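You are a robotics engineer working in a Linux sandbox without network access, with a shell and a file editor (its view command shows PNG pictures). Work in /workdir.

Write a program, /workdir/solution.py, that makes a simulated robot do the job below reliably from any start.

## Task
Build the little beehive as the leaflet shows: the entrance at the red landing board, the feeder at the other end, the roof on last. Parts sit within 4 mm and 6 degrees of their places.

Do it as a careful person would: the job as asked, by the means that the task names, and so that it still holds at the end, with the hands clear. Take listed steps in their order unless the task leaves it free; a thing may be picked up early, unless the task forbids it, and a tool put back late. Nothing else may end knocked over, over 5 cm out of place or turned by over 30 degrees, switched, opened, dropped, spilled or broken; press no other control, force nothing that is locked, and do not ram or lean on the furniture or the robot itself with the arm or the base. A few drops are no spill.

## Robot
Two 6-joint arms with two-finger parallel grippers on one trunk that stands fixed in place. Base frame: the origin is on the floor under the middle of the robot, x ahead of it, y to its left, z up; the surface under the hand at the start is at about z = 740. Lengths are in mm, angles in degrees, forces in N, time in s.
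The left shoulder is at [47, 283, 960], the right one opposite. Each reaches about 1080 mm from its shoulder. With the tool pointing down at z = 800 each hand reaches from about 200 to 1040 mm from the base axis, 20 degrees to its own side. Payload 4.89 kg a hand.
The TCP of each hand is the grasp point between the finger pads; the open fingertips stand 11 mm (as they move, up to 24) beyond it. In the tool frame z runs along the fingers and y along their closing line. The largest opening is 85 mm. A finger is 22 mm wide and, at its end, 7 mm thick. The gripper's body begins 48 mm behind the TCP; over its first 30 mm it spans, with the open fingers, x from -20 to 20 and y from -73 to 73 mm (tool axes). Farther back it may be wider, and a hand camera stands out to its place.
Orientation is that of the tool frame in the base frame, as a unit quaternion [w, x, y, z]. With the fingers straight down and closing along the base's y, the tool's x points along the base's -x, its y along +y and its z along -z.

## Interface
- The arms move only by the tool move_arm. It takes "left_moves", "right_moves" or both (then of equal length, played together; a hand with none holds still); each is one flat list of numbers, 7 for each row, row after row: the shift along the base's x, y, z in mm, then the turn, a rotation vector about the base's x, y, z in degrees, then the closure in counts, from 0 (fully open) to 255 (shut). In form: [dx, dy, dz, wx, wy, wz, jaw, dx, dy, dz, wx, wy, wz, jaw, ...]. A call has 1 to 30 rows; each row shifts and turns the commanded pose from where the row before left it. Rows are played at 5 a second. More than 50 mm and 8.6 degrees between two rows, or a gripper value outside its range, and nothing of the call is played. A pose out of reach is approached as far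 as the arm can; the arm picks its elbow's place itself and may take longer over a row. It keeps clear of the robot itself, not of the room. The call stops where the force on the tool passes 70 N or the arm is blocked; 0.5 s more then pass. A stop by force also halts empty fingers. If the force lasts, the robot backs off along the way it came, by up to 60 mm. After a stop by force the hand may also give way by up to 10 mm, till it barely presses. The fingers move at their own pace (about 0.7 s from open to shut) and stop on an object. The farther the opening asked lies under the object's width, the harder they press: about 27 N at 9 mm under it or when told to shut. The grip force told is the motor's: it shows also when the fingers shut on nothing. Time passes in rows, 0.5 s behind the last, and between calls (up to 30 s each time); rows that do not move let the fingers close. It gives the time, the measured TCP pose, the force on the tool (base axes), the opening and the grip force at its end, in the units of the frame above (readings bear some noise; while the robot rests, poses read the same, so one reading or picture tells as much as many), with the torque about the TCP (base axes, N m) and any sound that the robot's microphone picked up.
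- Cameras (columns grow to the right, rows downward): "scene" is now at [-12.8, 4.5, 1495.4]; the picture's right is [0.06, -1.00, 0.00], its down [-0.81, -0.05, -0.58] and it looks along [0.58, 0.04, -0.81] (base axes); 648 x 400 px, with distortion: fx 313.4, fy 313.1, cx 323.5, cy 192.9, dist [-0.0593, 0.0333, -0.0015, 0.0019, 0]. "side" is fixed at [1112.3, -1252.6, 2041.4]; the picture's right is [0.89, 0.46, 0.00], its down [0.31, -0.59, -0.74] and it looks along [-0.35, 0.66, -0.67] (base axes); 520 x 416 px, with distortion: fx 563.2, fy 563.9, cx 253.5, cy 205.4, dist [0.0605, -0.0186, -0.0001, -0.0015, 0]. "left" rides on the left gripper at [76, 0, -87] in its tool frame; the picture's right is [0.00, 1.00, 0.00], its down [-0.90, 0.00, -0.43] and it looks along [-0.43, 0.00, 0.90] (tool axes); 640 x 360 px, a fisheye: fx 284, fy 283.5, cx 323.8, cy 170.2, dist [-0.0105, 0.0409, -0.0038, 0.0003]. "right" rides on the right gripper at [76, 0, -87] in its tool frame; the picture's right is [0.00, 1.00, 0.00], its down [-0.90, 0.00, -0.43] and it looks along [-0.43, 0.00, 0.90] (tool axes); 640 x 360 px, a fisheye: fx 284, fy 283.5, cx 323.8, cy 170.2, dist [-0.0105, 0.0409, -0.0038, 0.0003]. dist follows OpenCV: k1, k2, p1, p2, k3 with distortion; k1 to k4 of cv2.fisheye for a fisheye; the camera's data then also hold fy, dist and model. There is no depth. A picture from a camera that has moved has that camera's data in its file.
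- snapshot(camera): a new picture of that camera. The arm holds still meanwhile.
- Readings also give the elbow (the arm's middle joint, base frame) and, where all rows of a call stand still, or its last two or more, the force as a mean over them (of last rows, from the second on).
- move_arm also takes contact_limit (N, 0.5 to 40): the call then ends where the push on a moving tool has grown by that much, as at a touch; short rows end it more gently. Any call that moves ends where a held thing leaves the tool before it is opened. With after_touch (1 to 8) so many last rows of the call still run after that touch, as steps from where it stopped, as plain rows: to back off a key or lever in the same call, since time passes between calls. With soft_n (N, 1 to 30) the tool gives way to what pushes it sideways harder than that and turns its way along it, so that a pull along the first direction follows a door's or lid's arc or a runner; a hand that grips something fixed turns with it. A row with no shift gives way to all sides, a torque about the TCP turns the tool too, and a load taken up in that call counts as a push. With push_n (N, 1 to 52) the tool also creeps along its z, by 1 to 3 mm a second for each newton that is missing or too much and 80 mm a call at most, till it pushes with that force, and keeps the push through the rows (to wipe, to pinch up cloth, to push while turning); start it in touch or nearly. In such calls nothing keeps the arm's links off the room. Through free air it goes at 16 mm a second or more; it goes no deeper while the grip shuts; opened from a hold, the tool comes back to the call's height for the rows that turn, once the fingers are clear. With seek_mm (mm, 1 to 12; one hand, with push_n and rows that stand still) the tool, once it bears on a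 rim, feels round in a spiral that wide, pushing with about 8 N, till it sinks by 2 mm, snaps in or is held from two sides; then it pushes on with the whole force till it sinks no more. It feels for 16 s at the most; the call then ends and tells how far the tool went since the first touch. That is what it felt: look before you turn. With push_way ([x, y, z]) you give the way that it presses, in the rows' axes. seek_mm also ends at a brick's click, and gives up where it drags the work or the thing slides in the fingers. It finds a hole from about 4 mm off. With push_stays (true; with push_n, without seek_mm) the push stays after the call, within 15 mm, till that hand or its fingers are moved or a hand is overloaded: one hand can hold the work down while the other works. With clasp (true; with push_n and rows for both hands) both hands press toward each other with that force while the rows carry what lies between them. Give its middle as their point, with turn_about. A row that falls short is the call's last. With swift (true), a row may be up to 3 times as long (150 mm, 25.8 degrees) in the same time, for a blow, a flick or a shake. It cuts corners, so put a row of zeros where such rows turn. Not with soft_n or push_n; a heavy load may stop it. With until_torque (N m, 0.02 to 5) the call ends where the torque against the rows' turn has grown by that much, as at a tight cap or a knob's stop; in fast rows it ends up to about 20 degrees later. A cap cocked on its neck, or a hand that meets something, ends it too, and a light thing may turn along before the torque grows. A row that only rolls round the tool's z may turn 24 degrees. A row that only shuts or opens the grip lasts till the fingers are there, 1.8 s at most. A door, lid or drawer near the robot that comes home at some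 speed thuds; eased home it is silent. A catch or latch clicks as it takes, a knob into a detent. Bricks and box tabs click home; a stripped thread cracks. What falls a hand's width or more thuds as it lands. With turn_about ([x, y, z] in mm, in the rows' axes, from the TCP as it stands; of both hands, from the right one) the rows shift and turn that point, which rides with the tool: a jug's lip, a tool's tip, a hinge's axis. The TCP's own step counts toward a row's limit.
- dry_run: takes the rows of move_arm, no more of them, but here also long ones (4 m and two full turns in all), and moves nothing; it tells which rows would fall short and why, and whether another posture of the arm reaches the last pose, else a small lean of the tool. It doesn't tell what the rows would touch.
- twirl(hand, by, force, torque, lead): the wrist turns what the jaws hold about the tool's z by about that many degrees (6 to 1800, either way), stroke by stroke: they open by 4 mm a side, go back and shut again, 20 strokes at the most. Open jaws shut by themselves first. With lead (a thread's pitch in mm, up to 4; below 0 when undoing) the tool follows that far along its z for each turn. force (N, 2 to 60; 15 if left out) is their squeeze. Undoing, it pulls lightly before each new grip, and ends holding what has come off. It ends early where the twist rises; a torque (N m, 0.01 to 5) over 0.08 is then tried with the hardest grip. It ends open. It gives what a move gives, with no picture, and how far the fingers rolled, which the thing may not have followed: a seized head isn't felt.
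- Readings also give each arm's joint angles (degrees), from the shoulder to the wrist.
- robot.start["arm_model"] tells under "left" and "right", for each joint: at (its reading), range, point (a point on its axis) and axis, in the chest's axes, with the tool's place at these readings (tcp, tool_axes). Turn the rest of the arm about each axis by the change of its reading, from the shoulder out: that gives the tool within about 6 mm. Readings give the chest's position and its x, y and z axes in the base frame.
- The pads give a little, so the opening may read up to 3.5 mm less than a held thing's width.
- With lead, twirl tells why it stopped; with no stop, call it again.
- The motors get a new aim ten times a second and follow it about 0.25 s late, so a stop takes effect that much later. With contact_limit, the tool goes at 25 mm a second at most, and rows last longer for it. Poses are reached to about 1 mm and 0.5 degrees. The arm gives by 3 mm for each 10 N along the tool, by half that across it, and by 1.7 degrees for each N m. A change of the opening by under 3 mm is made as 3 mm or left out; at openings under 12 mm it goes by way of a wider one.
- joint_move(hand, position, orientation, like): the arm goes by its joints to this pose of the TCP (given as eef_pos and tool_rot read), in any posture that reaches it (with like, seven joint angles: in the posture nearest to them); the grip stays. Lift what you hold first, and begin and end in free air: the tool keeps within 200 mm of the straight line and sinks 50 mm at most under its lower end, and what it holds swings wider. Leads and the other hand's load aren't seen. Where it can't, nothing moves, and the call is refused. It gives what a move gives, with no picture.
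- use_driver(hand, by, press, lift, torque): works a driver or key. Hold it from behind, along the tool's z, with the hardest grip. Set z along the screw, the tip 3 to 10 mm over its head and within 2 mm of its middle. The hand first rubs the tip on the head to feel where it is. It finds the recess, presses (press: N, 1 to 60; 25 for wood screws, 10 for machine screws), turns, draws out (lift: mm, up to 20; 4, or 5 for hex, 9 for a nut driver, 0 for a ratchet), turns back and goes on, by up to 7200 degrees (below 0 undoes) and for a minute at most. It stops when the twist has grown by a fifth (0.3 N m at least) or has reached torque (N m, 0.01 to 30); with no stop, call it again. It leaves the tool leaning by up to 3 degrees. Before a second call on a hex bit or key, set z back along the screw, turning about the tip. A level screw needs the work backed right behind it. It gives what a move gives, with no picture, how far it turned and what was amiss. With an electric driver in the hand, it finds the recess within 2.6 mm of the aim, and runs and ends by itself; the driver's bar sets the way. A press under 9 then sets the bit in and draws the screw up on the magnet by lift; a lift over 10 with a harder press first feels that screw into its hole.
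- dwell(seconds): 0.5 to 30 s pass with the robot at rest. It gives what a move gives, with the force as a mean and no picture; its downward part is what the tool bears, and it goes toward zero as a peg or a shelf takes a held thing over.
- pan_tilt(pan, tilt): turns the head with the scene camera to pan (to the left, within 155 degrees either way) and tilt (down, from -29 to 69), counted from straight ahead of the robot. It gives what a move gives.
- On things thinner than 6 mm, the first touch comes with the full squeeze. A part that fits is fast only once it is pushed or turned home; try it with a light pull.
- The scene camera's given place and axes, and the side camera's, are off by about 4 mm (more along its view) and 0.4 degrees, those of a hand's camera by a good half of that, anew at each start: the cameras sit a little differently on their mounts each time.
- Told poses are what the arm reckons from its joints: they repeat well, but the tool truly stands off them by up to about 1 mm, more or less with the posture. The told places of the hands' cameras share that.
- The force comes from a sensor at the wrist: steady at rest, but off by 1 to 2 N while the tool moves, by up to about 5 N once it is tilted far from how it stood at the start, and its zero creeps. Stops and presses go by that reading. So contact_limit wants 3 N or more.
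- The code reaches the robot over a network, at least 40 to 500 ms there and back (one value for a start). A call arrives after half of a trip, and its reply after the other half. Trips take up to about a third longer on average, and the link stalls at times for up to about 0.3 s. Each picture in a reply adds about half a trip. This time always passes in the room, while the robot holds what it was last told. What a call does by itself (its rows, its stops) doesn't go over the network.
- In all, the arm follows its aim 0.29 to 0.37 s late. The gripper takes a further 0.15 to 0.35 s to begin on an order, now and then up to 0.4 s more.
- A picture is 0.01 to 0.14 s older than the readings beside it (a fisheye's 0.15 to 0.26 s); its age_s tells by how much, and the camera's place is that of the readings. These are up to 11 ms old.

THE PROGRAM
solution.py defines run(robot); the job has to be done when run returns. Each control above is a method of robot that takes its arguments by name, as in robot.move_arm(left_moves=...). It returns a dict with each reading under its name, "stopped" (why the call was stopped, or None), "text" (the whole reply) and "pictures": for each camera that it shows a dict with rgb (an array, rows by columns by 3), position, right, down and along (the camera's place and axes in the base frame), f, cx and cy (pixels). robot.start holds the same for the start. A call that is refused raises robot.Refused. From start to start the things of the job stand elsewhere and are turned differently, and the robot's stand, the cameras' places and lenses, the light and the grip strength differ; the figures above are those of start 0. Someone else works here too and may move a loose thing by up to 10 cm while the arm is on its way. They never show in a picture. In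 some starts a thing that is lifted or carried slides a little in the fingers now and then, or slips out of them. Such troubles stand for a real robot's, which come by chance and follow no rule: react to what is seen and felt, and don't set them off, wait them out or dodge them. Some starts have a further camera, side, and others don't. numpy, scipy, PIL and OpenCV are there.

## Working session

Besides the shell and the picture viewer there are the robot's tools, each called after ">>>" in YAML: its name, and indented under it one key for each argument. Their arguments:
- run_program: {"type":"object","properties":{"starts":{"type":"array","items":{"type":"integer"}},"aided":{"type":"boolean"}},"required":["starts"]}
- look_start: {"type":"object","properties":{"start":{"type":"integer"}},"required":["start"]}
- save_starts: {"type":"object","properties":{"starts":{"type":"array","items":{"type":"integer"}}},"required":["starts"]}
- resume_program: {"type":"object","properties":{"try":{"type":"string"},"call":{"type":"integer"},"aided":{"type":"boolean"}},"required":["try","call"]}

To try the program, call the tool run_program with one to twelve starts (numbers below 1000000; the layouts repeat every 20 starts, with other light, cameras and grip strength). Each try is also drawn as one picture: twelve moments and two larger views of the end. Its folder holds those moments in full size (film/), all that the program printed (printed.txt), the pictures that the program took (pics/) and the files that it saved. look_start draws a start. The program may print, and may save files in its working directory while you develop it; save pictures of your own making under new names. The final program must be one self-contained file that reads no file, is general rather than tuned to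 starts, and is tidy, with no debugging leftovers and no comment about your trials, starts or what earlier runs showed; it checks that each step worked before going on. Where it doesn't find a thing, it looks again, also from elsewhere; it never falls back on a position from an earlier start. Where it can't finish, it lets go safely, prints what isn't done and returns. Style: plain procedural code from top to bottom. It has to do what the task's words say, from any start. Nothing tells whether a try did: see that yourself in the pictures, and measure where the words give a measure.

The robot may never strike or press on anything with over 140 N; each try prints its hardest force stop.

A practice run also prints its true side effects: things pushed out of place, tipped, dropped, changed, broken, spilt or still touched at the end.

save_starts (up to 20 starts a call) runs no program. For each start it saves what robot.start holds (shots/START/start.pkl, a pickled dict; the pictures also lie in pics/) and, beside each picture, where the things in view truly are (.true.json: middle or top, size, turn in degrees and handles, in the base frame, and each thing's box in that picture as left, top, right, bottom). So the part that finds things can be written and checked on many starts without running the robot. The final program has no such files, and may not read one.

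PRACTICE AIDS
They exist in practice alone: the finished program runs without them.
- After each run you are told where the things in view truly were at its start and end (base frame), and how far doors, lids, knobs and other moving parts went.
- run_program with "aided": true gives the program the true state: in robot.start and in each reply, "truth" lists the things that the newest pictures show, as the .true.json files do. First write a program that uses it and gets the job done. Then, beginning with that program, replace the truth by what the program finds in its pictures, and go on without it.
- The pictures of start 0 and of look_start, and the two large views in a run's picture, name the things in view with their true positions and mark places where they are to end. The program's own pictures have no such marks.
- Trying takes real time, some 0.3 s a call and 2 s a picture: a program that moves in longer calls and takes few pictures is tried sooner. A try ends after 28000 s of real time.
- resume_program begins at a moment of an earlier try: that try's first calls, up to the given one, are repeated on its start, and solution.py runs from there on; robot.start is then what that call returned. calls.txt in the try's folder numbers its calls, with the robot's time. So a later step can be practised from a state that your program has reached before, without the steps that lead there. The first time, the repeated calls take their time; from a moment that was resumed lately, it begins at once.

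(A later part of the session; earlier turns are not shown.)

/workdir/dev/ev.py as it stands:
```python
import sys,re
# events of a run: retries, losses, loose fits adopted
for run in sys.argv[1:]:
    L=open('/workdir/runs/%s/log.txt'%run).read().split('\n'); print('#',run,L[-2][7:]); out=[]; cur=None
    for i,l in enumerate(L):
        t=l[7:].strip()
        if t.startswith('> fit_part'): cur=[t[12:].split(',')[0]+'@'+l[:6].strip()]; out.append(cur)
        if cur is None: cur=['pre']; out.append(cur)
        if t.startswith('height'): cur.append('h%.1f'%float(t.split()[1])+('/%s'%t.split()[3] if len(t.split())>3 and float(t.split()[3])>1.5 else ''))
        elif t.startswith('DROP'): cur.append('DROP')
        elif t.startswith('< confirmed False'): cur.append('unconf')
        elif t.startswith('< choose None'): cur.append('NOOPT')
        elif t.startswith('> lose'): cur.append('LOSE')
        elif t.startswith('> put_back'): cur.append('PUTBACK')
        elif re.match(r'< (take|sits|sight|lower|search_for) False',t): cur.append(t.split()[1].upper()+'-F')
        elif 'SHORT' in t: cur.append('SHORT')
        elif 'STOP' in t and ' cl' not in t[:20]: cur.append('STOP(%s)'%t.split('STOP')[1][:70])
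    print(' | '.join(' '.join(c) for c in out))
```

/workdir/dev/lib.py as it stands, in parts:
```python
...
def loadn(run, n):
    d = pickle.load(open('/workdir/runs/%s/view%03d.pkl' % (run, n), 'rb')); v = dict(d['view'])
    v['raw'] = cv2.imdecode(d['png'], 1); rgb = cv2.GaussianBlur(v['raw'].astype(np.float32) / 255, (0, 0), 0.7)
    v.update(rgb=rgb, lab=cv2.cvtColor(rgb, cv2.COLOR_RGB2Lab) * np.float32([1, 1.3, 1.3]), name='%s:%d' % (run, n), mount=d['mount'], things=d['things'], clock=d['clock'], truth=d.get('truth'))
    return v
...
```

>>> run_program:
  starts: [0,3,4,6,7,9,11,17,18,19]
  aided: true

```text
start 0: the program ran to its end; ended at 1964 s after 828 calls; force stops 0; side effects: none; picture: runs/020_start0/film.png
truly, at the start (base frame, mm): grooved post middle [370.0, 130.0, 810.0], turned -90.0 degrees; grooved post middle [370.0, 72.0, 810.0], turned -90.0 degrees; grooved post middle [370.0, 14.0, 810.0], turned -90.0 degrees; grooved post middle [370.0, -44.0, 810.0], turned -90.0 degrees; notched side wall middle [652.0, 318.0, 803.0], turned -90.0 degrees; notched side wall middle [610.0, 318.0, 803.0], turned -90.0 degrees; plain end wall middle [568.0, 388.0, 803.0], turned -90.0 degrees; entrance wall middle [563.0, 248.0, 803.0], turned -90.0 degrees; entrance slide middle [662.0, 104.0, 747.0], turned -134.0 degrees; syrup feeder middle [602.0, -225.0, 799.0], turned -90.0 degrees; comb frame middle [602.0, -261.0, 800.0], turned -90.0 degrees; comb frame middle [602.0, -297.0, 800.0], turned -90.0 degrees; comb frame middle [602.0, -333.0, 800.0], turned -90.0 degrees; comb frame middle [602.0, -369.0, 800.0], turned -90.0 degrees; comb frame middle [602.0, -405.0, 800.0], turned -90.0 degrees; crown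 board middle [406.0, -357.0, 752.0], turned -89.0 degrees
truly, at the end (base frame, mm): grooved post middle [468.0, -108.0, 815.0], turned -180.0 degrees; grooved post middle [469.0, 128.0, 815.0], turned 90.0 degrees; grooved post middle [602.0, -108.0, 815.0], turned -91.0 degrees; grooved post middle [603.0, 128.0, 815.0], turned 0.0 degrees; notched side wall middle [469.0, 11.0, 819.0], turned -90.0 degrees; notched side wall middle [603.0, 11.0, 819.0], turned -90.0 degrees; plain end wall middle [535.0, 128.0, 819.0], turned 0.0 degrees; entrance wall middle [535.0, -112.0, 819.0], turned 0.0 degrees; entrance slide middle [535.0, -124.0, 787.0], turned 0.0 degrees; syrup feeder middle [536.0, 101.0, 827.0], turned 90.0 degrees; comb frame middle [536.0, -79.0, 828.0], turned -90.0 degrees; comb frame middle [536.0, -43.0, 828.0], turned -90.0 degrees; comb frame middle [536.0, -7.0, 828.0], turned -90.0 degrees; comb frame middle [536.0, 29.0, 828.0], turned -90.0 degrees; comb frame middle [536.0, 65.0, 828.0], turned -90.0 degrees; crown board middle [536.0, 10.0, 886.0], turned -90.0 degrees
The hive is built.

start 3: the program ran to its end; ended at 1898 s after 803 calls; force stops 0; side effects: none; picture: runs/020_start3/film.png
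truly, at the start (base frame, mm): grooved post middle [270.0, 130.0, 810.0], turned -90.0 degrees; grooved post middle [270.0, 72.0, 810.0], turned -90.0 degrees; grooved post middle [270.0, 14.0, 810.0], turned -90.0 degrees; grooved post middle [270.0, -44.0, 810.0], turned -90.0 degrees; notched side wall middle [552.0, 318.0, 803.0], turned -90.0 degrees; notched side wall middle [510.0, 318.0, 803.0], turned -90.0 degrees; plain end wall middle [468.0, 388.0, 803.0], turned -90.0 degrees; entrance wall middle [463.0, 248.0, 803.0], turned -90.0 degrees; entrance slide middle [270.0, -86.0, 781.0], turned 0.0 degrees; syrup feeder middle [502.0, -225.0, 799.0], turned -90.0 degrees; comb frame middle [502.0, -261.0, 800.0], turned -90.0 degrees; comb frame middle [502.0, -297.0, 800.0], turned -90.0 degrees; comb frame middle [502.0, -333.0, 800.0], turned -90.0 degrees; comb frame middle [502.0, -369.0, 800.0], turned -90.0 degrees; comb frame middle [502.0, -405.0, 800.0], turned -90.0 degrees; crown board middle [295.0, -348.0, 752.0], turned -93.0 degrees
truly, at the end (base frame, mm): grooved post middle [368.0, -108.0, 815.0], turned -180.0 degrees; grooved post middle [368.0, 128.0, 815.0], turned 90.0 degrees; grooved post middle [502.0, -108.0, 816.0], turned -90.0 degrees; grooved post middle [502.0, 128.0, 815.0], turned 0.0 degrees; notched side wall middle [367.0, 11.0, 819.0], turned -90.0 degrees; notched side wall middle [502.0, 11.0, 819.0], turned -90.0 degrees; plain end wall middle [434.0, 128.0, 819.0], turned 0.0 degrees; entrance wall middle [434.0, -113.0, 819.0], turned 0.0 degrees; entrance slide middle [434.0, -124.0, 787.0], turned 0.0 degrees; syrup feeder middle [435.0, 102.0, 827.0], turned 90.0 degrees; comb frame middle [436.0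, -80.0, 828.0], turned -90.0 degrees; comb frame middle [434.0, -43.0, 828.0], turned -90.0 degrees; comb frame middle [434.0, -7.0, 828.0], turned -90.0 degrees; comb frame middle [434.0, 29.0, 828.0], turned -90.0 degrees; comb frame middle [434.0, 65.0, 828.0], turned -90.0 degrees; crown board middle [434.0, 11.0, 886.0], turned -90.0 degrees
The hive is built.

start 4: the program ran to its end; ended at 846 s after 295 calls; force stops 0; side effects: none; picture: runs/020_start4/film.png
truly, at the start (base frame, mm): grooved post middle [470.0, 130.0, 810.0], turned -90.0 degrees; grooved post middle [470.0, 72.0, 810.0], turned -90.0 degrees; grooved post middle [470.0, 14.0, 810.0], turned -90.0 degrees; grooved post middle [470.0, -44.0, 810.0], turned -90.0 degrees; notched side wall middle [752.0, 318.0, 803.0], turned -90.0 degrees; notched side wall middle [710.0, 318.0, 803.0], turned -90.0 degrees; plain end wall middle [668.0, 388.0, 803.0], turned -90.0 degrees; entrance wall middle [663.0, 248.0, 803.0], turned -90.0 degrees; entrance slide middle [470.0, -86.0, 781.0], turned 0.0 degrees; syrup feeder middle [702.0, -225.0, 799.0], turned -90.0 degrees; comb frame middle [702.0, -261.0, 800.0], turned -90.0 degrees; comb frame middle [702.0, -297.0, 800.0], turned -90.0 degrees; comb frame middle [702.0, -333.0, 800.0], turned -90.0 degrees; comb frame middle [702.0, -369.0, 800.0], turned -90.0 degrees; comb frame middle [702.0, -405.0, 800.0], turned -90.0 degrees; crown board middle [507.0, -315.0, 752.0], turned -95.0 degrees
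truly, at the end (base frame, mm): grooved post middle [702.0, -109.0, 816.0], turned -90.0 degrees; grooved post middle [568.0, 128.0, 816.0], turned 89.0 degrees; grooved post middle [702.0, 128.0, 816.0], turned 0.0 degrees; grooved post middle [568.0, -108.0, 816.0], turned -180.0 degrees; notched side wall middle [797.0, 324.0, 792.0], turned -90.0 degrees; notched side wall middle [567.0, 11.0, 819.0], turned 90.0 degrees; plain end wall middle [668.0, 388.0, 803.0], turned -90.0 degrees; entrance wall middle [663.0, 248.0, 803.0], turned -90.0 degrees; entrance slide middle [470.0, -86.0, 781.0], turned 0.0 degrees; syrup feeder middle [702.0, -225.0, 799.0], turned -90.0 degrees; comb frame middle [702.0, -261.0, 800.0], turned -90.0 degrees; comb frame middle [702.0, -297.0, 800.0], turned -90.0 degrees; comb frame middle [702.0, -333.0, 800.0], turned -90.0 degrees; comb frame middle [702.0, -369.0, 800.0], turned -90.0 degrees; comb frame middle [702.0, -405.0, 800.0], turned -90.0 degrees; crown board middle [507.0, -315.0, 752.0], turned -95.0 degrees
Not fitted: side wall, plain wall, entrance wall, slide, feeder, frame, frame, frame, frame, frame, crown board, cork, roof

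start 6: the program ran to its end; ended at 942 s after 324 calls; force stops 0; side effects: none; picture: runs/020_start6/film.png
truly, at the start (base frame, mm): grooved post middle [320.0, 130.0, 810.0], turned -90.0 degrees; grooved post middle [320.0, 72.0, 810.0], turned -90.0 degrees; grooved post middle [320.0, 14.0, 810.0], turned -90.0 degrees; grooved post middle [320.0, -44.0, 810.0], turned -90.0 degrees; notched side wall middle [602.0, 318.0, 803.0], turned -90.0 degrees; notched side wall middle [560.0, 318.0, 803.0], turned -90.0 degrees; plain end wall middle [518.0, 388.0, 803.0], turned -90.0 degrees; entrance wall middle [513.0, 248.0, 803.0], turned -90.0 degrees; entrance slide middle [320.0, -86.0, 781.0], turned 0.0 degrees; syrup feeder middle [552.0, -225.0, 799.0], turned -90.0 degrees; comb frame middle [552.0, -261.0, 800.0], turned -90.0 degrees; comb frame middle [552.0, -297.0, 800.0], turned -90.0 degrees; comb frame middle [552.0, -333.0, 800.0], turned -90.0 degrees; comb frame middle [552.0, -369.0, 800.0], turned -90.0 degrees; comb frame middle [552.0, -405.0, 800.0], turned -90.0 degrees; crown board middle [355.0, -329.0, 752.0], turned -84.0 degrees
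truly, at the end (base frame, mm): grooved post middle [552.0, -108.0, 816.0], turned -90.0 degrees; grooved post middle [419.0, 128.0, 816.0], turned 90.0 degrees; grooved post middle [552.0, 128.0, 816.0], turned 0.0 degrees; grooved post middle [418.0, -108.0, 816.0], turned 179.0 degrees; notched side wall middle [418.0, 11.0, 819.0], turned 90.0 degrees; notched side wall middle [609.0, 346.0, 768.0], turned -97.0 degrees; plain end wall middle [518.0, 388.0, 803.0], turned -90.0 degrees; entrance wall middle [513.0, 248.0, 803.0], turned -90.0 degrees; entrance slide middle [320.0, -86.0, 781.0], turned 0.0 degrees; syrup feeder middle [552.0, -225.0, 799.0], turned -90.0 degrees; comb frame middle [552.0, -261.0, 800.0], turned -90.0 degrees; comb frame middle [552.0, -297.0, 800.0], turned -90.0 degrees; comb frame middle [552.0, -333.0, 800.0], turned -90.0 degrees; comb frame middle [552.0, -369.0, 800.0], turned -90.0 degrees; comb frame middle [552.0, -405.0, 800.0], turned -90.0 degrees; crown board middle [355.0, -329.0, 752.0], turned -84.0 degrees
Not fitted: side wall, plain wall, entrance wall, slide, feeder, frame, frame, frame, frame, frame, crown board, cork, roof

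start 7: the program ran to its end; ended at 881 s after 328 calls; force stops 0; side effects: none; picture: runs/020_start7/film.png
truly, at the start (base frame, mm): grooved post middle [320.0, 30.0, 810.0], turned -90.0 degrees; grooved post middle [320.0, -28.0, 810.0], turned -90.0 degrees; grooved post middle [320.0, -86.0, 810.0], turned -90.0 degrees; grooved post middle [320.0, -144.0, 810.0], turned -90.0 degrees; notched side wall middle [602.0, 218.0, 803.0], turned -90.0 degrees; notched side wall middle [560.0, 218.0, 803.0], turned -90.0 degrees; plain end wall middle [518.0, 288.0, 803.0], turned -90.0 degrees; entrance wall middle [513.0, 148.0, 803.0], turned -90.0 degrees; entrance slide middle [320.0, -186.0, 781.0], turned 0.0 degrees; syrup feeder middle [552.0, -325.0, 799.0], turned -90.0 degrees; comb frame middle [552.0, -361.0, 800.0], turned -90.0 degrees; comb frame middle [552.0, -397.0, 800.0], turned -90.0 degrees; comb frame middle [552.0, -433.0, 800.0], turned -90.0 degrees; comb frame middle [552.0, -469.0, 800.0], turned -90.0 degrees; comb frame middle [552.0, -505.0, 800.0], turned -90.0 degrees; crown board middle [346.0, -427.0, 752.0], turned -87.0 degrees
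truly, at the end (base frame, mm): grooved post middle [418.0, -208.0, 816.0], turned -180.0 degrees; grooved post middle [418.0, 28.0, 816.0], turned 90.0 degrees; grooved post middle [552.0, 28.0, 816.0], turned 0.0 degrees; grooved post middle [552.0, -208.0, 816.0], turned -90.0 degrees; notched side wall middle [597.0, 211.0, 805.0], turned -80.0 degrees; notched side wall middle [556.0, 218.0, 803.0], turned -90.0 degrees; plain end wall middle [518.0, 288.0, 803.0], turned -90.0 degrees; entrance wall middle [513.0, 148.0, 803.0], turned -90.0 degrees; entrance slide middle [320.0, -186.0, 781.0], turned 0.0 degrees; syrup feeder middle [552.0, -325.0, 799.0], turned -90.0 degrees; comb frame middle [552.0, -361.0, 800.0], turned -90.0 degrees; comb frame middle [552.0, -397.0, 800.0], turned -90.0 degrees; comb frame middle [552.0, -433.0, 800.0], turned -90.0 degrees; comb frame middle [552.0, -469.0, 800.0], turned -90.0 degrees; comb frame middle [552.0, -505.0, 800.0], turned -90.0 degrees; crown board middle [346.0, -427.0, 752.0], turned -87.0 degrees
Not fitted: side wall, side wall, plain wall, entrance wall, slide, feeder, frame, frame, frame, frame, frame, crown board, cork, roof

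start 9: the program ran to its end; ended at 926 s after 353 calls; force stops 0; side effects: none; picture: runs/020_start9/film.png
truly, at the start (base frame, mm): grooved post middle [470.0, 130.0, 810.0], turned -90.0 degrees; grooved post middle [470.0, 72.0, 810.0], turned -90.0 degrees; grooved post middle [470.0, 14.0, 810.0], turned -90.0 degrees; grooved post middle [470.0, -44.0, 810.0], turned -90.0 degrees; notched side wall middle [752.0, 318.0, 803.0], turned -90.0 degrees; notched side wall middle [710.0, 318.0, 803.0], turned -90.0 degrees; plain end wall middle [668.0, 388.0, 803.0], turned -90.0 degrees; entrance wall middle [663.0, 248.0, 803.0], turned -90.0 degrees; entrance slide middle [499.0, 203.0, 747.0], turned 143.0 degrees; syrup feeder middle [702.0, -225.0, 799.0], turned -90.0 degrees; comb frame middle [702.0, -261.0, 800.0], turned -90.0 degrees; comb frame middle [702.0, -297.0, 800.0], turned -90.0 degrees; comb frame middle [702.0, -333.0, 800.0], turned -90.0 degrees; comb frame middle [702.0, -369.0, 800.0], turned -90.0 degrees; comb frame middle [702.0, -405.0, 800.0], turned -90.0 degrees; crown board middle [531.0, -383.0, 752.0], turned -91.0 degrees
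truly, at the end (base frame, mm): grooved post middle [568.0, -108.0, 816.0], turned 180.0 degrees; grooved post middle [568.0, 128.0, 816.0], turned 90.0 degrees; grooved post middle [702.0, 128.0, 816.0], turned 0.0 degrees; grooved post middle [702.0, -109.0, 816.0], turned -90.0 degrees; notched side wall middle [569.0, 11.0, 819.0], turned -90.0 degrees; notched side wall middle [714.0, 316.0, 803.0], turned -90.0 degrees; plain end wall middle [668.0, 388.0, 803.0], turned -90.0 degrees; entrance wall middle [663.0, 248.0, 803.0], turned -90.0 degrees; entrance slide middle [469.0, -86.0, 781.0], turned 0.0 degrees; syrup feeder middle [702.0, -225.0, 799.0], turned -90.0 degrees; comb frame middle [702.0, -261.0, 800.0], turned -90.0 degrees; comb frame middle [702.0, -297.0, 800.0], turned -90.0 degrees; comb frame middle [702.0, -333.0, 800.0], turned -90.0 degrees; comb frame middle [702.0, -369.0, 800.0], turned -90.0 degrees; comb frame middle [702.0, -405.0, 800.0], turned -90.0 degrees; crown board middle [531.0, -383.0, 752.0], turned -91.0 degrees
Not fitted: side wall, plain wall, entrance wall, slide, feeder, frame, frame, frame, frame, frame, crown board, cork, roof

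start 11: the program ran to its end; ended at 970 s after 346 calls; force stops 0; side effects: none; picture: runs/020_start11/film.png
truly, at the start (base frame, mm): grooved post middle [270.0, 230.0, 810.0], turned -90.0 degrees; grooved post middle [270.0, 172.0, 810.0], turned -90.0 degrees; grooved post middle [270.0, 114.0, 810.0], turned -90.0 degrees; grooved post middle [270.0, 56.0, 810.0], turned -90.0 degrees; notched side wall middle [552.0, 418.0, 803.0], turned -90.0 degrees; notched side wall middle [510.0, 418.0, 803.0], turned -90.0 degrees; plain end wall middle [468.0, 488.0, 803.0], turned -90.0 degrees; entrance wall middle [463.0, 348.0, 803.0], turned -90.0 degrees; entrance slide middle [591.0, 128.0, 747.0], turned -178.0 degrees; syrup feeder middle [502.0, -125.0, 799.0], turned -90.0 degrees; comb frame middle [502.0, -161.0, 800.0], turned -90.0 degrees; comb frame middle [502.0, -197.0, 800.0], turned -90.0 degrees; comb frame middle [502.0, -233.0, 800.0], turned -90.0 degrees; comb frame middle [502.0, -269.0, 800.0], turned -90.0 degrees; comb frame middle [502.0, -305.0, 800.0], turned -90.0 degrees; crown board middle [300.0, -245.0, 752.0], turned -84.0 degrees
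truly, at the end (base frame, mm): grooved post middle [368.0, -8.0, 816.0], turned 178.0 degrees; grooved post middle [369.0, 228.0, 816.0], turned 90.0 degrees; grooved post middle [502.0, -8.0, 816.0], turned -90.0 degrees; grooved post middle [503.0, 228.0, 816.0], turned 0.0 degrees; notched side wall middle [369.0, 111.0, 819.0], turned 90.0 degrees; notched side wall middle [544.0, 417.0, 777.0], turned -97.0 degrees; plain end wall middle [468.0, 488.0, 803.0], turned -90.0 degrees; entrance wall middle [463.0, 348.0, 803.0], turned -90.0 degrees; entrance slide middle [269.0, 32.0, 781.0], turned 180.0 degrees; syrup feeder middle [502.0, -125.0, 799.0], turned -90.0 degrees; comb frame middle [502.0, -161.0, 800.0], turned -90.0 degrees; comb frame middle [502.0, -197.0, 800.0], turned -90.0 degrees; comb frame middle [502.0, -233.0, 800.0], turned -90.0 degrees; comb frame middle [502.0, -269.0, 800.0], turned -90.0 degrees; comb frame middle [502.0, -305.0, 800.0], turned -90.0 degrees; crown board middle [300.0, -245.0, 752.0], turned -84.0 degrees
Not fitted: side wall, plain wall, entrance wall, slide, feeder, frame, frame, frame, frame, frame, crown board, cork, roof

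start 17: the program ran to its end; ended at 2217 s after 821 calls; force stops 0; side effects: none; picture: runs/020_start17/film.png
truly, at the start (base frame, mm): grooved post middle [320.0, 30.0, 810.0], turned -90.0 degrees; grooved post middle [320.0, -28.0, 810.0], turned -90.0 degrees; grooved post middle [320.0, -86.0, 810.0], turned -90.0 degrees; grooved post middle [320.0, -144.0, 810.0], turned -90.0 degrees; notched side wall middle [602.0, 218.0, 803.0], turned -90.0 degrees; notched side wall middle [560.0, 218.0, 803.0], turned -90.0 degrees; plain end wall middle [518.0, 288.0, 803.0], turned -90.0 degrees; entrance wall middle [513.0, 148.0, 803.0], turned -90.0 degrees; entrance slide middle [320.0, -186.0, 781.0], turned 0.0 degrees; syrup feeder middle [552.0, -325.0, 799.0], turned -90.0 degrees; comb frame middle [552.0, -361.0, 800.0], turned -90.0 degrees; comb frame middle [552.0, -397.0, 800.0], turned -90.0 degrees; comb frame middle [552.0, -433.0, 800.0], turned -90.0 degrees; comb frame middle [552.0, -469.0, 800.0], turned -90.0 degrees; comb frame middle [552.0, -505.0, 800.0], turned -90.0 degrees; crown board middle [356.0, -471.0, 752.0], turned -94.0 degrees
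truly, at the end (base frame, mm): grooved post middle [417.0, -208.0, 815.0], turned 180.0 degrees; grooved post middle [418.0, 28.0, 815.0], turned 90.0 degrees; grooved post middle [552.0, 28.0, 815.0], turned 0.0 degrees; grooved post middle [552.0, -208.0, 816.0], turned -88.0 degrees; notched side wall middle [417.0, -90.0, 819.0], turned 90.0 degrees; notched side wall middle [552.0, -90.0, 819.0], turned 90.0 degrees; plain end wall middle [484.0, 29.0, 819.0], turned 0.0 degrees; entrance wall middle [485.0, -213.0, 819.0], turned 0.0 degrees; entrance slide middle [485.0, -225.0, 787.0], turned 0.0 degrees; syrup feeder middle [486.0, 0.0, 827.0], turned 90.0 degrees; comb frame middle [484.0, -36.0, 828.0], turned -90.0 degrees; comb frame middle [484.0, -72.0, 828.0], turned -90.0 degrees; comb frame middle [484.0, -144.0, 828.0], turned -90.0 degrees; comb frame middle [484.0, -108.0, 828.0], turned -90.0 degrees; comb frame middle [485.0, -181.0, 828.0], turned -90.0 degrees; crown board middle [484.0, -90.0, 886.0], turned -90.0 degrees
The hive is built.

start 18: the program ran to its end; ended at 1900 s after 816 calls; force stops 0; side effects: none; picture: runs/020_start18/film.png
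truly, at the start (base frame, mm): grooved post middle [370.0, 80.0, 810.0], turned -90.0 degrees; grooved post middle [370.0, 22.0, 810.0], turned -90.0 degrees; grooved post middle [370.0, -36.0, 810.0], turned -90.0 degrees; grooved post middle [370.0, -94.0, 810.0], turned -90.0 degrees; notched side wall middle [652.0, 268.0, 803.0], turned -90.0 degrees; notched side wall middle [610.0, 268.0, 803.0], turned -90.0 degrees; plain end wall middle [568.0, 338.0, 803.0], turned -90.0 degrees; entrance wall middle [563.0, 198.0, 803.0], turned -90.0 degrees; entrance slide middle [370.0, -136.0, 781.0], turned 0.0 degrees; syrup feeder middle [602.0, -275.0, 799.0], turned -90.0 degrees; comb frame middle [602.0, -311.0, 800.0], turned -90.0 degrees; comb frame middle [602.0, -347.0, 800.0], turned -90.0 degrees; comb frame middle [602.0, -383.0, 800.0], turned -90.0 degrees; comb frame middle [602.0, -419.0, 800.0], turned -90.0 degrees; comb frame middle [602.0, -455.0, 800.0], turned -90.0 degrees; crown board middle [418.0, -412.0, 752.0], turned -88.0 degrees
truly, at the end (base frame, mm): grooved post middle [467.0, -157.0, 815.0], turned -178.0 degrees; grooved post middle [458.0, 79.0, 815.0], turned 92.0 degrees; grooved post middle [592.0, 84.0, 815.0], turned 2.0 degrees; grooved post middle [601.0, -152.0, 816.0], turned -89.0 degrees; notched side wall middle [463.0, -39.0, 819.0], turned 92.0 degrees; notched side wall middle [597.0, -33.0, 819.0], turned -88.0 degrees; plain end wall middle [523.0, 79.0, 822.0], turned 92.0 degrees; entrance wall middle [534.0, -159.0, 819.0], turned 2.0 degrees; entrance slide middle [534.0, -171.0, 787.0], turned 2.0 degrees; syrup feeder middle [526.0, 55.0, 827.0], turned 92.0 degrees; comb frame middle [527.0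, 18.0, 828.0], turned -87.0 degrees; comb frame middle [529.0, -18.0, 828.0], turned -87.0 degrees; comb frame middle [532.0, -90.0, 828.0], turned -88.0 degrees; comb frame middle [530.0, -53.0, 828.0], turned -88.0 degrees; comb frame middle [533.0, -126.0, 828.0], turned -88.0 degrees; crown board middle [530.0, -36.0, 890.0], turned -88.0 degrees
The hive is built.

start 19: the program ran to its end; ended at 1127 s after 428 calls; force stops 0; side effects: none; picture: runs/020_start19/film.png
truly, at the start (base frame, mm): grooved post middle [370.0, 130.0, 810.0], turned -90.0 degrees; grooved post middle [370.0, 72.0, 810.0], turned -90.0 degrees; grooved post middle [370.0, 14.0, 810.0], turned -90.0 degrees; grooved post middle [370.0, -44.0, 810.0], turned -90.0 degrees; notched side wall middle [652.0, 318.0, 803.0], turned -90.0 degrees; notched side wall middle [610.0, 318.0, 803.0], turned -90.0 degrees; plain end wall middle [568.0, 388.0, 803.0], turned -90.0 degrees; entrance wall middle [563.0, 248.0, 803.0], turned -90.0 degrees; entrance slide middle [370.0, -86.0, 781.0], turned 0.0 degrees; syrup feeder middle [706.0, -208.0, 787.0], turned 175.0 degrees; comb frame middle [602.0, -261.0, 800.0], turned -90.0 degrees; comb frame middle [602.0, -297.0, 800.0], turned -90.0 degrees; comb frame middle [602.0, -333.0, 800.0], turned -90.0 degrees; comb frame middle [602.0, -369.0, 800.0], turned -90.0 degrees; comb frame middle [602.0, -405.0, 800.0], turned -90.0 degrees; crown board middle [415.0, -355.0, 752.0], turned -91.0 degrees
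truly, at the end (base frame, mm): grooved post middle [602.0, 128.0, 815.0], turned 0.0 degrees; grooved post middle [602.0, -108.0, 816.0], turned -91.0 degrees; grooved post middle [468.0, 128.0, 815.0], turned 90.0 degrees; grooved post middle [468.0, -108.0, 816.0], turned -179.0 degrees; notched side wall middle [468.0, 11.0, 819.0], turned 90.0 degrees; notched side wall middle [602.0, 10.0, 819.0], turned -90.0 degrees; plain end wall middle [534.0, 128.0, 819.0], turned 0.0 degrees; entrance wall middle [535.0, -112.0, 819.0], turned 0.0 degrees; entrance slide middle [534.0, -124.0, 787.0], turned 0.0 degrees; syrup feeder middle [727.0, -222.0, 758.0], turned -174.0 degrees; comb frame middle [602.0, -261.0, 800.0], turned -90.0 degrees; comb frame middle [602.0, -297.0, 800.0], turned -90.0 degrees; comb frame middle [602.0, -333.0, 800.0], turned -90.0 degrees; comb frame middle [602.0, -369.0, 800.0], turned -90.0 degrees; comb frame middle [602.0, -405.0, 800.0], turned -90.0 degrees; crown board middle [415.0, -355.0, 752.0], turned -91.0 degrees
Not fitted: feeder, frame, frame, frame, frame, frame, crown board, cork, roof
```

```bash
cd /workdir; python dev/ev.py 020_start{0,3,4,6,7,9,11,17,18,19} | sed -E 's/pre( NOOPT)* \| //; s/(\| )?[a-z ]+@[0-9.]+ h[-0-9.]+ h[-0-9.]+ (\||$)/|/g; s/LOWER-F LOSE/L/g; s/unconf/u/g' | cut -c1-700
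```

```text
# 020_start0  END real 1895 cpu 188
|||| side wall@321.2 h9.4 h9.3 DROP L h100.2 h-0.2 | side wall@546.4 DROP L h100.0 h0.6 || slide@831.9 NOOPT NOOPT NOOPT h23.2 h1.5 | feeder@901.9 DROP L h1.1 h1.1 | frame@1070.9 DROP L h5.6 h5.6 | frame@1230.3 DROP L u h1.0 h0.8 || crown board@1504.0 DROP L h0.7 h-0.4 | cork@1659.9 LOSE TAKE-F h3.6 h0.8 | roof@1776.1 DROP L h19.7 h0.6
# 020_start3  END real 1793 cpu 185
|||| side wall@290.4 DROP L h100.2 h-0.1 | side wall@474.8 DROP L h100.0 h-0.3 || slide@752.6 NOOPT NOOPT NOOPT h22.0 h0.8 | feeder@822.6 DROP L h0.9 h0.8 | frame@994.0 DROP L h6.1 h5.0 | frame@1156.3 DROP L SHORT u u h0.5 h-0.2 || crown board@1448.5 DROP L SHORT SHORT h-0.1 h-0.9 | cork@1605.1 LOSE SHORT TAKE-F h2.1 h0.3 | roof@1707.0 DROP L SHORT h19.9 h0.7
# 020_start4  END real 898 cpu 132
|||| side wall@319.5 DROP L h100.2 h-0.9 | side wall@524.8 NOOPT LOSE NOOPT LOSE NOOPT LOSE NOOPT LOSE NOOPT LOSE NOOPT LOSE
# 020_start6  END real 1030 cpu 160
|||| side wall@328.5 DROP L h100.0 h-0.2 | side wall@531.2 DROP L NOOPT LOSE NOOPT LOSE NOOPT LOSE NOOPT LOSE NOOPT LOSE
# 020_start7  END real 949 cpu 143
|||| side wall@314.6 DROP L SEARCH_FOR-F LOSE TAKE-F LOSE TAKE-F LOSE TAKE-F LOSE TAKE-F LOSE TAKE-F
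# 020_start9  END real 1053 cpu 182
|||| side wall@324.1 h9.6 h3.2 DROP L h99.3 h-0.7 | side wall@557.9 DROP L u u SEARCH_FOR-F u u SEARCH_FOR-F
# 020_start11  END real 1042 cpu 156
|||| side wall@335.5 h10.5 h2.4 DROP L h99.7 h-0.9 | side wall@571.8 DROP L NOOPT LOSE NOOPT LOSE NOOPT LOSE NOOPT LOSE NOOPT LOSE
# 020_start17  END real 1930 cpu 187
|||| side wall@348.7 DROP L h100.3 h-1.2 | side wall@588.9 DROP L h100.8 h-0.1 || slide@911.5 NOOPT NOOPT NOOPT h22.6 h-0.1 | feeder@988.8 DROP L h1.0 h0.2 | frame@1181.8 DROP L u h5.6 h5.8 | frame@1442.3 DROP L u u h0.6 h0.1 || crown board@1780.3 DROP L SHORT h-0.2 h-0.6 | roof@1998.3 DROP L h20.1 h0.6
# 020_start18  END real 1856 cpu 185
|||| side wall@302.7 DROP L h100.0 h-1.5 | side wall@519.3 DROP L h99.3 h-0.1 || slide@797.2 NOOPT NOOPT NOOPT h22.3 h0.8 | feeder@865.4 DROP L h0.6 h0.4 | frame@1029.5 DROP L u h5.4 h5.5 | frame@1249.8 DROP L u h0.1 h-0.4 || crown board@1515.2 DROP L h3.0 h2.4 h1.4 | cork@1670.9 h5.2 h5.1 h3.3 h0.5 | roof@1713.7 DROP L h19.6 h2.9 h2.9 h2.7
# 020_start19  END real 1144 cpu 127
|||| side wall@330.1 DROP L h100.3 h-0.6 | side wall@540.4 DROP L h99.8 h-0.4 || slide@851.6 NOOPT NOOPT NOOPT h22.3 h1.1 | feeder@927.9 DROP L SEARCH_FOR-F SEARCH_FOR-F
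```

```bash
cd /workdir; awk '/> fit_part \(plain wall/{f=1} /> fit_part \(entrance/{f=0} f' runs/020_start18/log.txt | cut -c1-210 | tail -42
```

```text
 722.0      best plain wall left 1 d [0.0, -0.4, -0.0, 0.0, -0.0, 0.1] sup 0.19
 722.0      best plain wall left 6 d [0.0, 0.2, -22.0, -0.0, 0.0, -0.0] sup 0.48
 722.0      best floor  1 d [-0.5, 0.3, -0.0, -0.0, -0.0, -0.0] sup 0.57
 722.0      best floor  1 d [-0.5, 0.3, -0.0, -0.0, -0.0, -0.0] sup 0.57
 722.0     < sight True
 724.1     . 290 l 4 cl8 [535.0, 77.5, 1015.1] err [0.4, -0.6, 0.3] [0.3, -0.2, 0.2] F [-0.5, 0.1, -0.2] [0.0, -0.03, -0.01] w 10.1 29.0 
 724.1     > sight (plain wall[-0.1, 0.2, 129.1, -180.0, 0.0, 0.0]m0.72, floor[534.9, -39.7, 763.7, -0.0, -0.0, -89.9])
 724.1      LOOK 93 left TRUE plain end wall off [-7.4, -1.2, 3.0] yaw 179.7 tilt 0
 724.1      best plain wall left 1 d [-0.0, 0.1, 0.0, 0.0, 0.0, -0.0] sup 0.46
 724.1      best plain wall left 6 d [0.0, 0.1, -1.5, 0.0, -0.0, 0.0] sup 0.40
 724.1      best floor  1 d [0.1, -0.0, -0.0, -0.0, -0.0, -0.0] sup 0.57
 724.1      best floor  1 d [0.1, -0.0, -0.0, -0.0, -0.0, -0.0] sup 0.57
 724.1     < sight True
 726.8     . 292 l 7 cl8 [534.8, 78.3, 1006.3] err [0.2, 0.3, -0.4] [-0.2, 0.0, 0.2] F [-0.5, 0.3, 0.1] [-0.06, -0.05, -0.01] w 10.1 28.0 
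 730.3     . 293 l 14 cl8 [534.9, 77.8, 995.3] err [0.3, -0.2, 2.6] [0.2, 0.5, -0.3] F [1.0, 0.3, 6.0] [-0.09, 0.19, 0.01] w 10.1 29.0 
 730.3     > sight (plain wall[0.0, 0.3, 129.1, -180.0, 0.1, 0.0]m0.72, floor[534.9, -39.8, 763.6, -0.0, -0.0, -89.9])
 730.3      LOOK 94 left TRUE plain end wall off [-11.3, -0.4, 3.8] yaw -179.8 tilt 5
 730.3      best plain wall left 1 d [-0.0, 0.0, 0.1, 0.0, 0.1, 0.0] sup 0.33
 730.3      best plain wall left 6 d [0.1, -0.3, -8.6, -0.0, -0.2, 0.3] sup 0.37
 730.3      best floor  1 d [0.6, 0.2, -0.1, 0.0, -0.0, 0.2] sup 0.44
 730.3      best floor  1 d [0.6, 0.1, -0.1, 0.0, -0.0, 0.2] sup 0.44
 730.3     < sight True
 730.3     height 102.74 lean 0.6
 734.4     . 295 l 22 cl10 [539.7, 78.2, 945.1] err [5.4, 0.9, 48.5] [-0.1, -0.3, -0.3] F [5.2, -0.1, 2.8] [-0.03, 0.03, 0.01] w 10.1 29.0 STOP row 14 (left hand):  row's lin
 741.1     . 296 l 30 cl10 [536.9, 78.2, 903.6] err [1.3, 0.7, 0.6] [-0.1, 0.5, -0.1] F [5.2, 1.0, 2.9] [-0.16, 0.15, 0.02] w 10.1 29.0 
 743.8     . 297 l 10 cl10 [534.5, 77.8, 889.8] err [0.2, 0.5, 0.2] [0.2, -0.1, 0.1] F [5.2, 0.9, 2.8] [-0.03, 0.18, -0.06] w 10.1 29.0 
 743.8     height -2.76 lean 0.3
 743.8    < lower True
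 743.8    > let_go (plain wall[0.1, 0.3, 129.0, -180.0, 0.1, -0.0]m0.72)
 745.9     . 298 l 4  [534.4, 77.6, 890.2] err [-0.1, -0.2, 0.4] [-0.0, -0.0, 0.1] F [-0.4, 0.4, 0.0] [-0.04, 0.01, -0.03] w 14.1 0.0 
 748.0     . 299 l 7  [532.8, 77.9, 933.7] err [-1.5, 0.3, -1.1] [-0.0, -0.0, 0.1] F [-0.7, 1.0, -0.3] [-0.13, -0.07, -0.03] w 14.1 0.0 
 750.3     . 300 l 4  [532.8, 78.0, 933.6] err [0.0, 0.1, -0.1] [0.0, -0.0, -0.0] F [-1.2, 0.8, -0.4] [-0.11, -0.13, -0.03] w 85.3 0.0 
 750.3    < let_go None
 750.3    > sits (left, plain wall[534.9, 78.6, 760.8, -0.2, 0.1, -179.5]m0.72, floor[535.1, -40.4, 763.6, -0.0, -0.0, -89.7])
 750.3     LOOK 95 left 
 750.3     best floor  1 d [-3.3, -5.0, -0.1, -0.0, 0.0, 1.8] sup 0.57
 750.3     best floor  1 d [-3.3, -5.0, -0.0, -0.0, 0.0, 1.9] sup 0.57
 750.3     best plain wall  1 d [9.8, -2.3, -0.1, -0.0, 0.1, 1.3] sup 0.39
 750.3     best plain wall  18 d [-1.5, -0.1, 11.8, 0.0, -0.7, -0.1] sup 0.38
 750.3    < sits True plain wall[524.7, 79.9, 763.5, -0.0, 0.1, -178.4]m0.39
 750.3   < deliver True
 750.3  < fit_part True
```

```bash
cd /workdir; awk '/> fit_part \(plain wall/{f=1} /> fit_part \(entrance/{f=0} f' runs/020_start18/log.txt | cut -c1-200 | grep -v " fit \|best floor" | sed -n '4,22p'; grep -h "TRUE\|LOOK" runs/020_start18/log.txt | sed -n 95,99p; python - <<'EOF'
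exec(open('/workdir/dev/lib.py').read())
for n in (92,93,94,95,96,97,100,105):
    v=loadn('020_start18',n); print(n,[t for t in v['truth'] if 'plain' in t['name']][:1] if v['truth'] else None)
EOF
cat dev/dv.py; python dev/dv.py 020_start18 1.5 92 93 94 95 96 97
```

```text
 699.8   > take (left, plain wall[568.2, 337.5, 746.9, -0.5, -0.0, 90.2]m0.59, grip[0.0, -0.0, 106.4, 180.0, 0.0, -0.0])
 705.0    . 281 l 15  [567.2, 337.2, 898.4] err [0.2, -0.2, 0.1] [-0.3, 0.0, -0.0] F [-0.7, 0.2, 0.7] [-0.02, -0.06, 0.0] w 85.3 0.0 
 705.0    LOOK 91 left 
 707.9    . 283 l 4  [567.2, 337.2, 898.5] err [0.0, 0.0, 0.1] [-0.0, 0.0, 0.0] F [-0.6, 0.2, 0.8] [-0.03, -0.04, 0.0] w 22.1 0.0 
 709.4    . 284 l 4  [567.2, 337.3, 884.5] err [-0.8, -0.0, -0.7] [0.2, 0.0, 0.2] F [-0.5, 0.2, 0.1] [-0.03, -0.02, 0.0] w 22.1 0.0 
 712.4    . 285 l 12 cl6 [568.5, 337.3, 854.0] err [0.3, -0.1, 0.8] [0.2, 0.0, 0.2] F [-0.3, 0.1, 0.6] [-0.02, 0.01, -0.01] w 22.1 0.0 
 714.5    . 286 l 4  [568.5, 337.5, 854.1] err [0.0, 0.2, 0.1] [-0.5, -0.0, -0.0] F [-0.8, 0.3, 0.5] [-0.07, -0.03, -0.01] w 10.1 28.0 
 716.4    . 287 l 6  [568.7, 337.5, 879.1] err [0.2, 0.0, 0.0] [-0.0, 0.0, 0.0] F [-0.4, 0.5, -0.8] [-0.08, -0.02, -0.03] w 10.1 29.0 
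 716.4   < take True plain wall[0.1, 0.0, 107.2, 180.0, 0.0, -0.0]m0.72
 716.4   > deliver (plain wall[0.1, 0.0, 107.2, 180.0, 0.0, -0.0]m0.72, floor[534.7, -40.2, 763.7, -0.0, -0.0, -89.8], [-118.0, 0.0, 0.0, 0.0, 0.0, -90.0])
 716.4    > lower (plain wall[0.1, 0.0, 107.2, 180.0, 0.0, -0.0]m0.72, floor[534.7, -40.2, 763.7, -0.0, -0.0, -89.8], [-118.0, 0.0, 0.0, 0.0, 0.0, -90.0])
 722.0     . 288 l 24  [533.8, 77.5, 1019.3] err [-0.6, -0.3, -0.6] [-0.1, 0.3, -0.3] F [-0.1, 0.2, -0.6] [-0.04, 0.03, -0.03] w 10.1 29.0 
 722.0     > sight (plain wall[0.1, 0.0, 107.2, 180.0, 0.0, -0.0]m0.72, floor[534.7, -40.2, 763.7, -0.0, -0.0, -89.8])
 722.0      LOOK 92 left TRUE plain end wall off [-7.4, -0.4, -19.1] yaw -179.9 tilt 1
 722.0      best plain wall left 1 d [0.0, -0.4, -0.0, 0.0, -0.0, 0.1] sup 0.19
 722.0      best plain wall left 6 d [0.0, 0.2, -22.0, -0.0, 0.0, -0.0] sup 0.48
 722.0     < sight True
 724.1     . 290 l 4 cl8 [535.0, 77.5, 1015.1] err [0.4, -0.6, 0.3] [0.3, -0.2, 0.2] F [-0.5, 0.1, -0.2] [0.0, -0.03, -0.01] w 10.1 29.0 
 724.1     > sight (plain wall[-0.1, 0.2, 129.1, -180.0, 0.0, 0.0]m0.72, floor[534.9, -39.7, 763.7, -0.0, -0.0, -89.9])
 750.3     LOOK 95 left 
 756.1    LOOK 96 left 
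 773.1      LOOK 97 left TRUE entrance wall off [-1.2, -0.1, 0.1] yaw -0.2 tilt 1
 776.3      LOOK 98 left TRUE entrance wall off [-0.3, -0.0, 0.2] yaw -0.1 tilt 0
 782.5      LOOK 99 left TRUE entrance wall off [-0.2, 0.0, 0.1] yaw -0.1 tilt 0
92 [{'name': 'plain end wall', 'centre': [526.0, 77.0, 948.0], 'size': [117.0, 10.0, 110.0], 'yaw': 0.0, 'tilt': 1, 'foot_top_z': [892.0, 1004.0]}]
93 [{'name': 'plain end wall', 'centre': [528.0, 77.0, 944.0], 'size': [117.0, 10.0, 110.0], 'yaw': 0.0, 'tilt': 0, 'foot_top_z': [889.0, 999.0]}]
94 [{'name': 'plain end wall', 'centre': [523.0, 78.0, 925.0], 'size': [117.0, 10.0, 110.0], 'yaw': 0.0, 'tilt': 5, 'foot_top_z': [865.0, 985.0]}]
95 [{'name': 'plain end wall', 'centre': [523.0, 79.0, 822.0], 'size': [117.0, 10.0, 110.0], 'yaw': -85.0, 'tilt': 90, 'foot_top_z': [764.0, 881.0]}]
96 [{'name': 'plain end wall', 'centre': [523.0, 79.0, 822.0], 'size': [117.0, 10.0, 110.0], 'yaw': -85.0, 'tilt': 90, 'foot_top_z': [764.0, 881.0]}]
97 [{'name': 'plain end wall', 'centre': [523.0, 79.0, 822.0], 'size': [117.0, 10.0, 110.0], 'yaw': -85.0, 'tilt': 90, 'foot_top_z': [764.0, 881.0]}]
100 [{'name': 'plain end wall', 'centre': [523.0, 79.0, 822.0], 'size': [117.0, 10.0, 110.0], 'yaw': -85.0, 'tilt': 90, 'foot_top_z': [764.0, 881.0]}]
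105 [{'name': 'plain end wall', 'centre': [523.0, 79.0, 822.0], 'size': [117.0, 10.0, 110.0], 'yaw': -85.0, 'tilt': 90, 'foot_top_z': [764.0, 881.0]}]
import sys
exec(open('/workdir/dev/lib.py').read())
# dv.py run scale n... : each view with the things as the program knew them just after it
run=sys.argv[1]; sc=float(sys.argv[2]); ims=[]
for n in sys.argv[3:]:
    v=loadn(run,int(n)); MOUNT.update(v['mount']); th=things_of(v)
    ims.append(draw(v,[t for t in th if t['kind'] not in('table','rack') and t['hand'] in (None,v['camera'])],th,sc=sc,crop=False))
cv2.imwrite('/workdir/v/a.png',pack(ims,1930))
```

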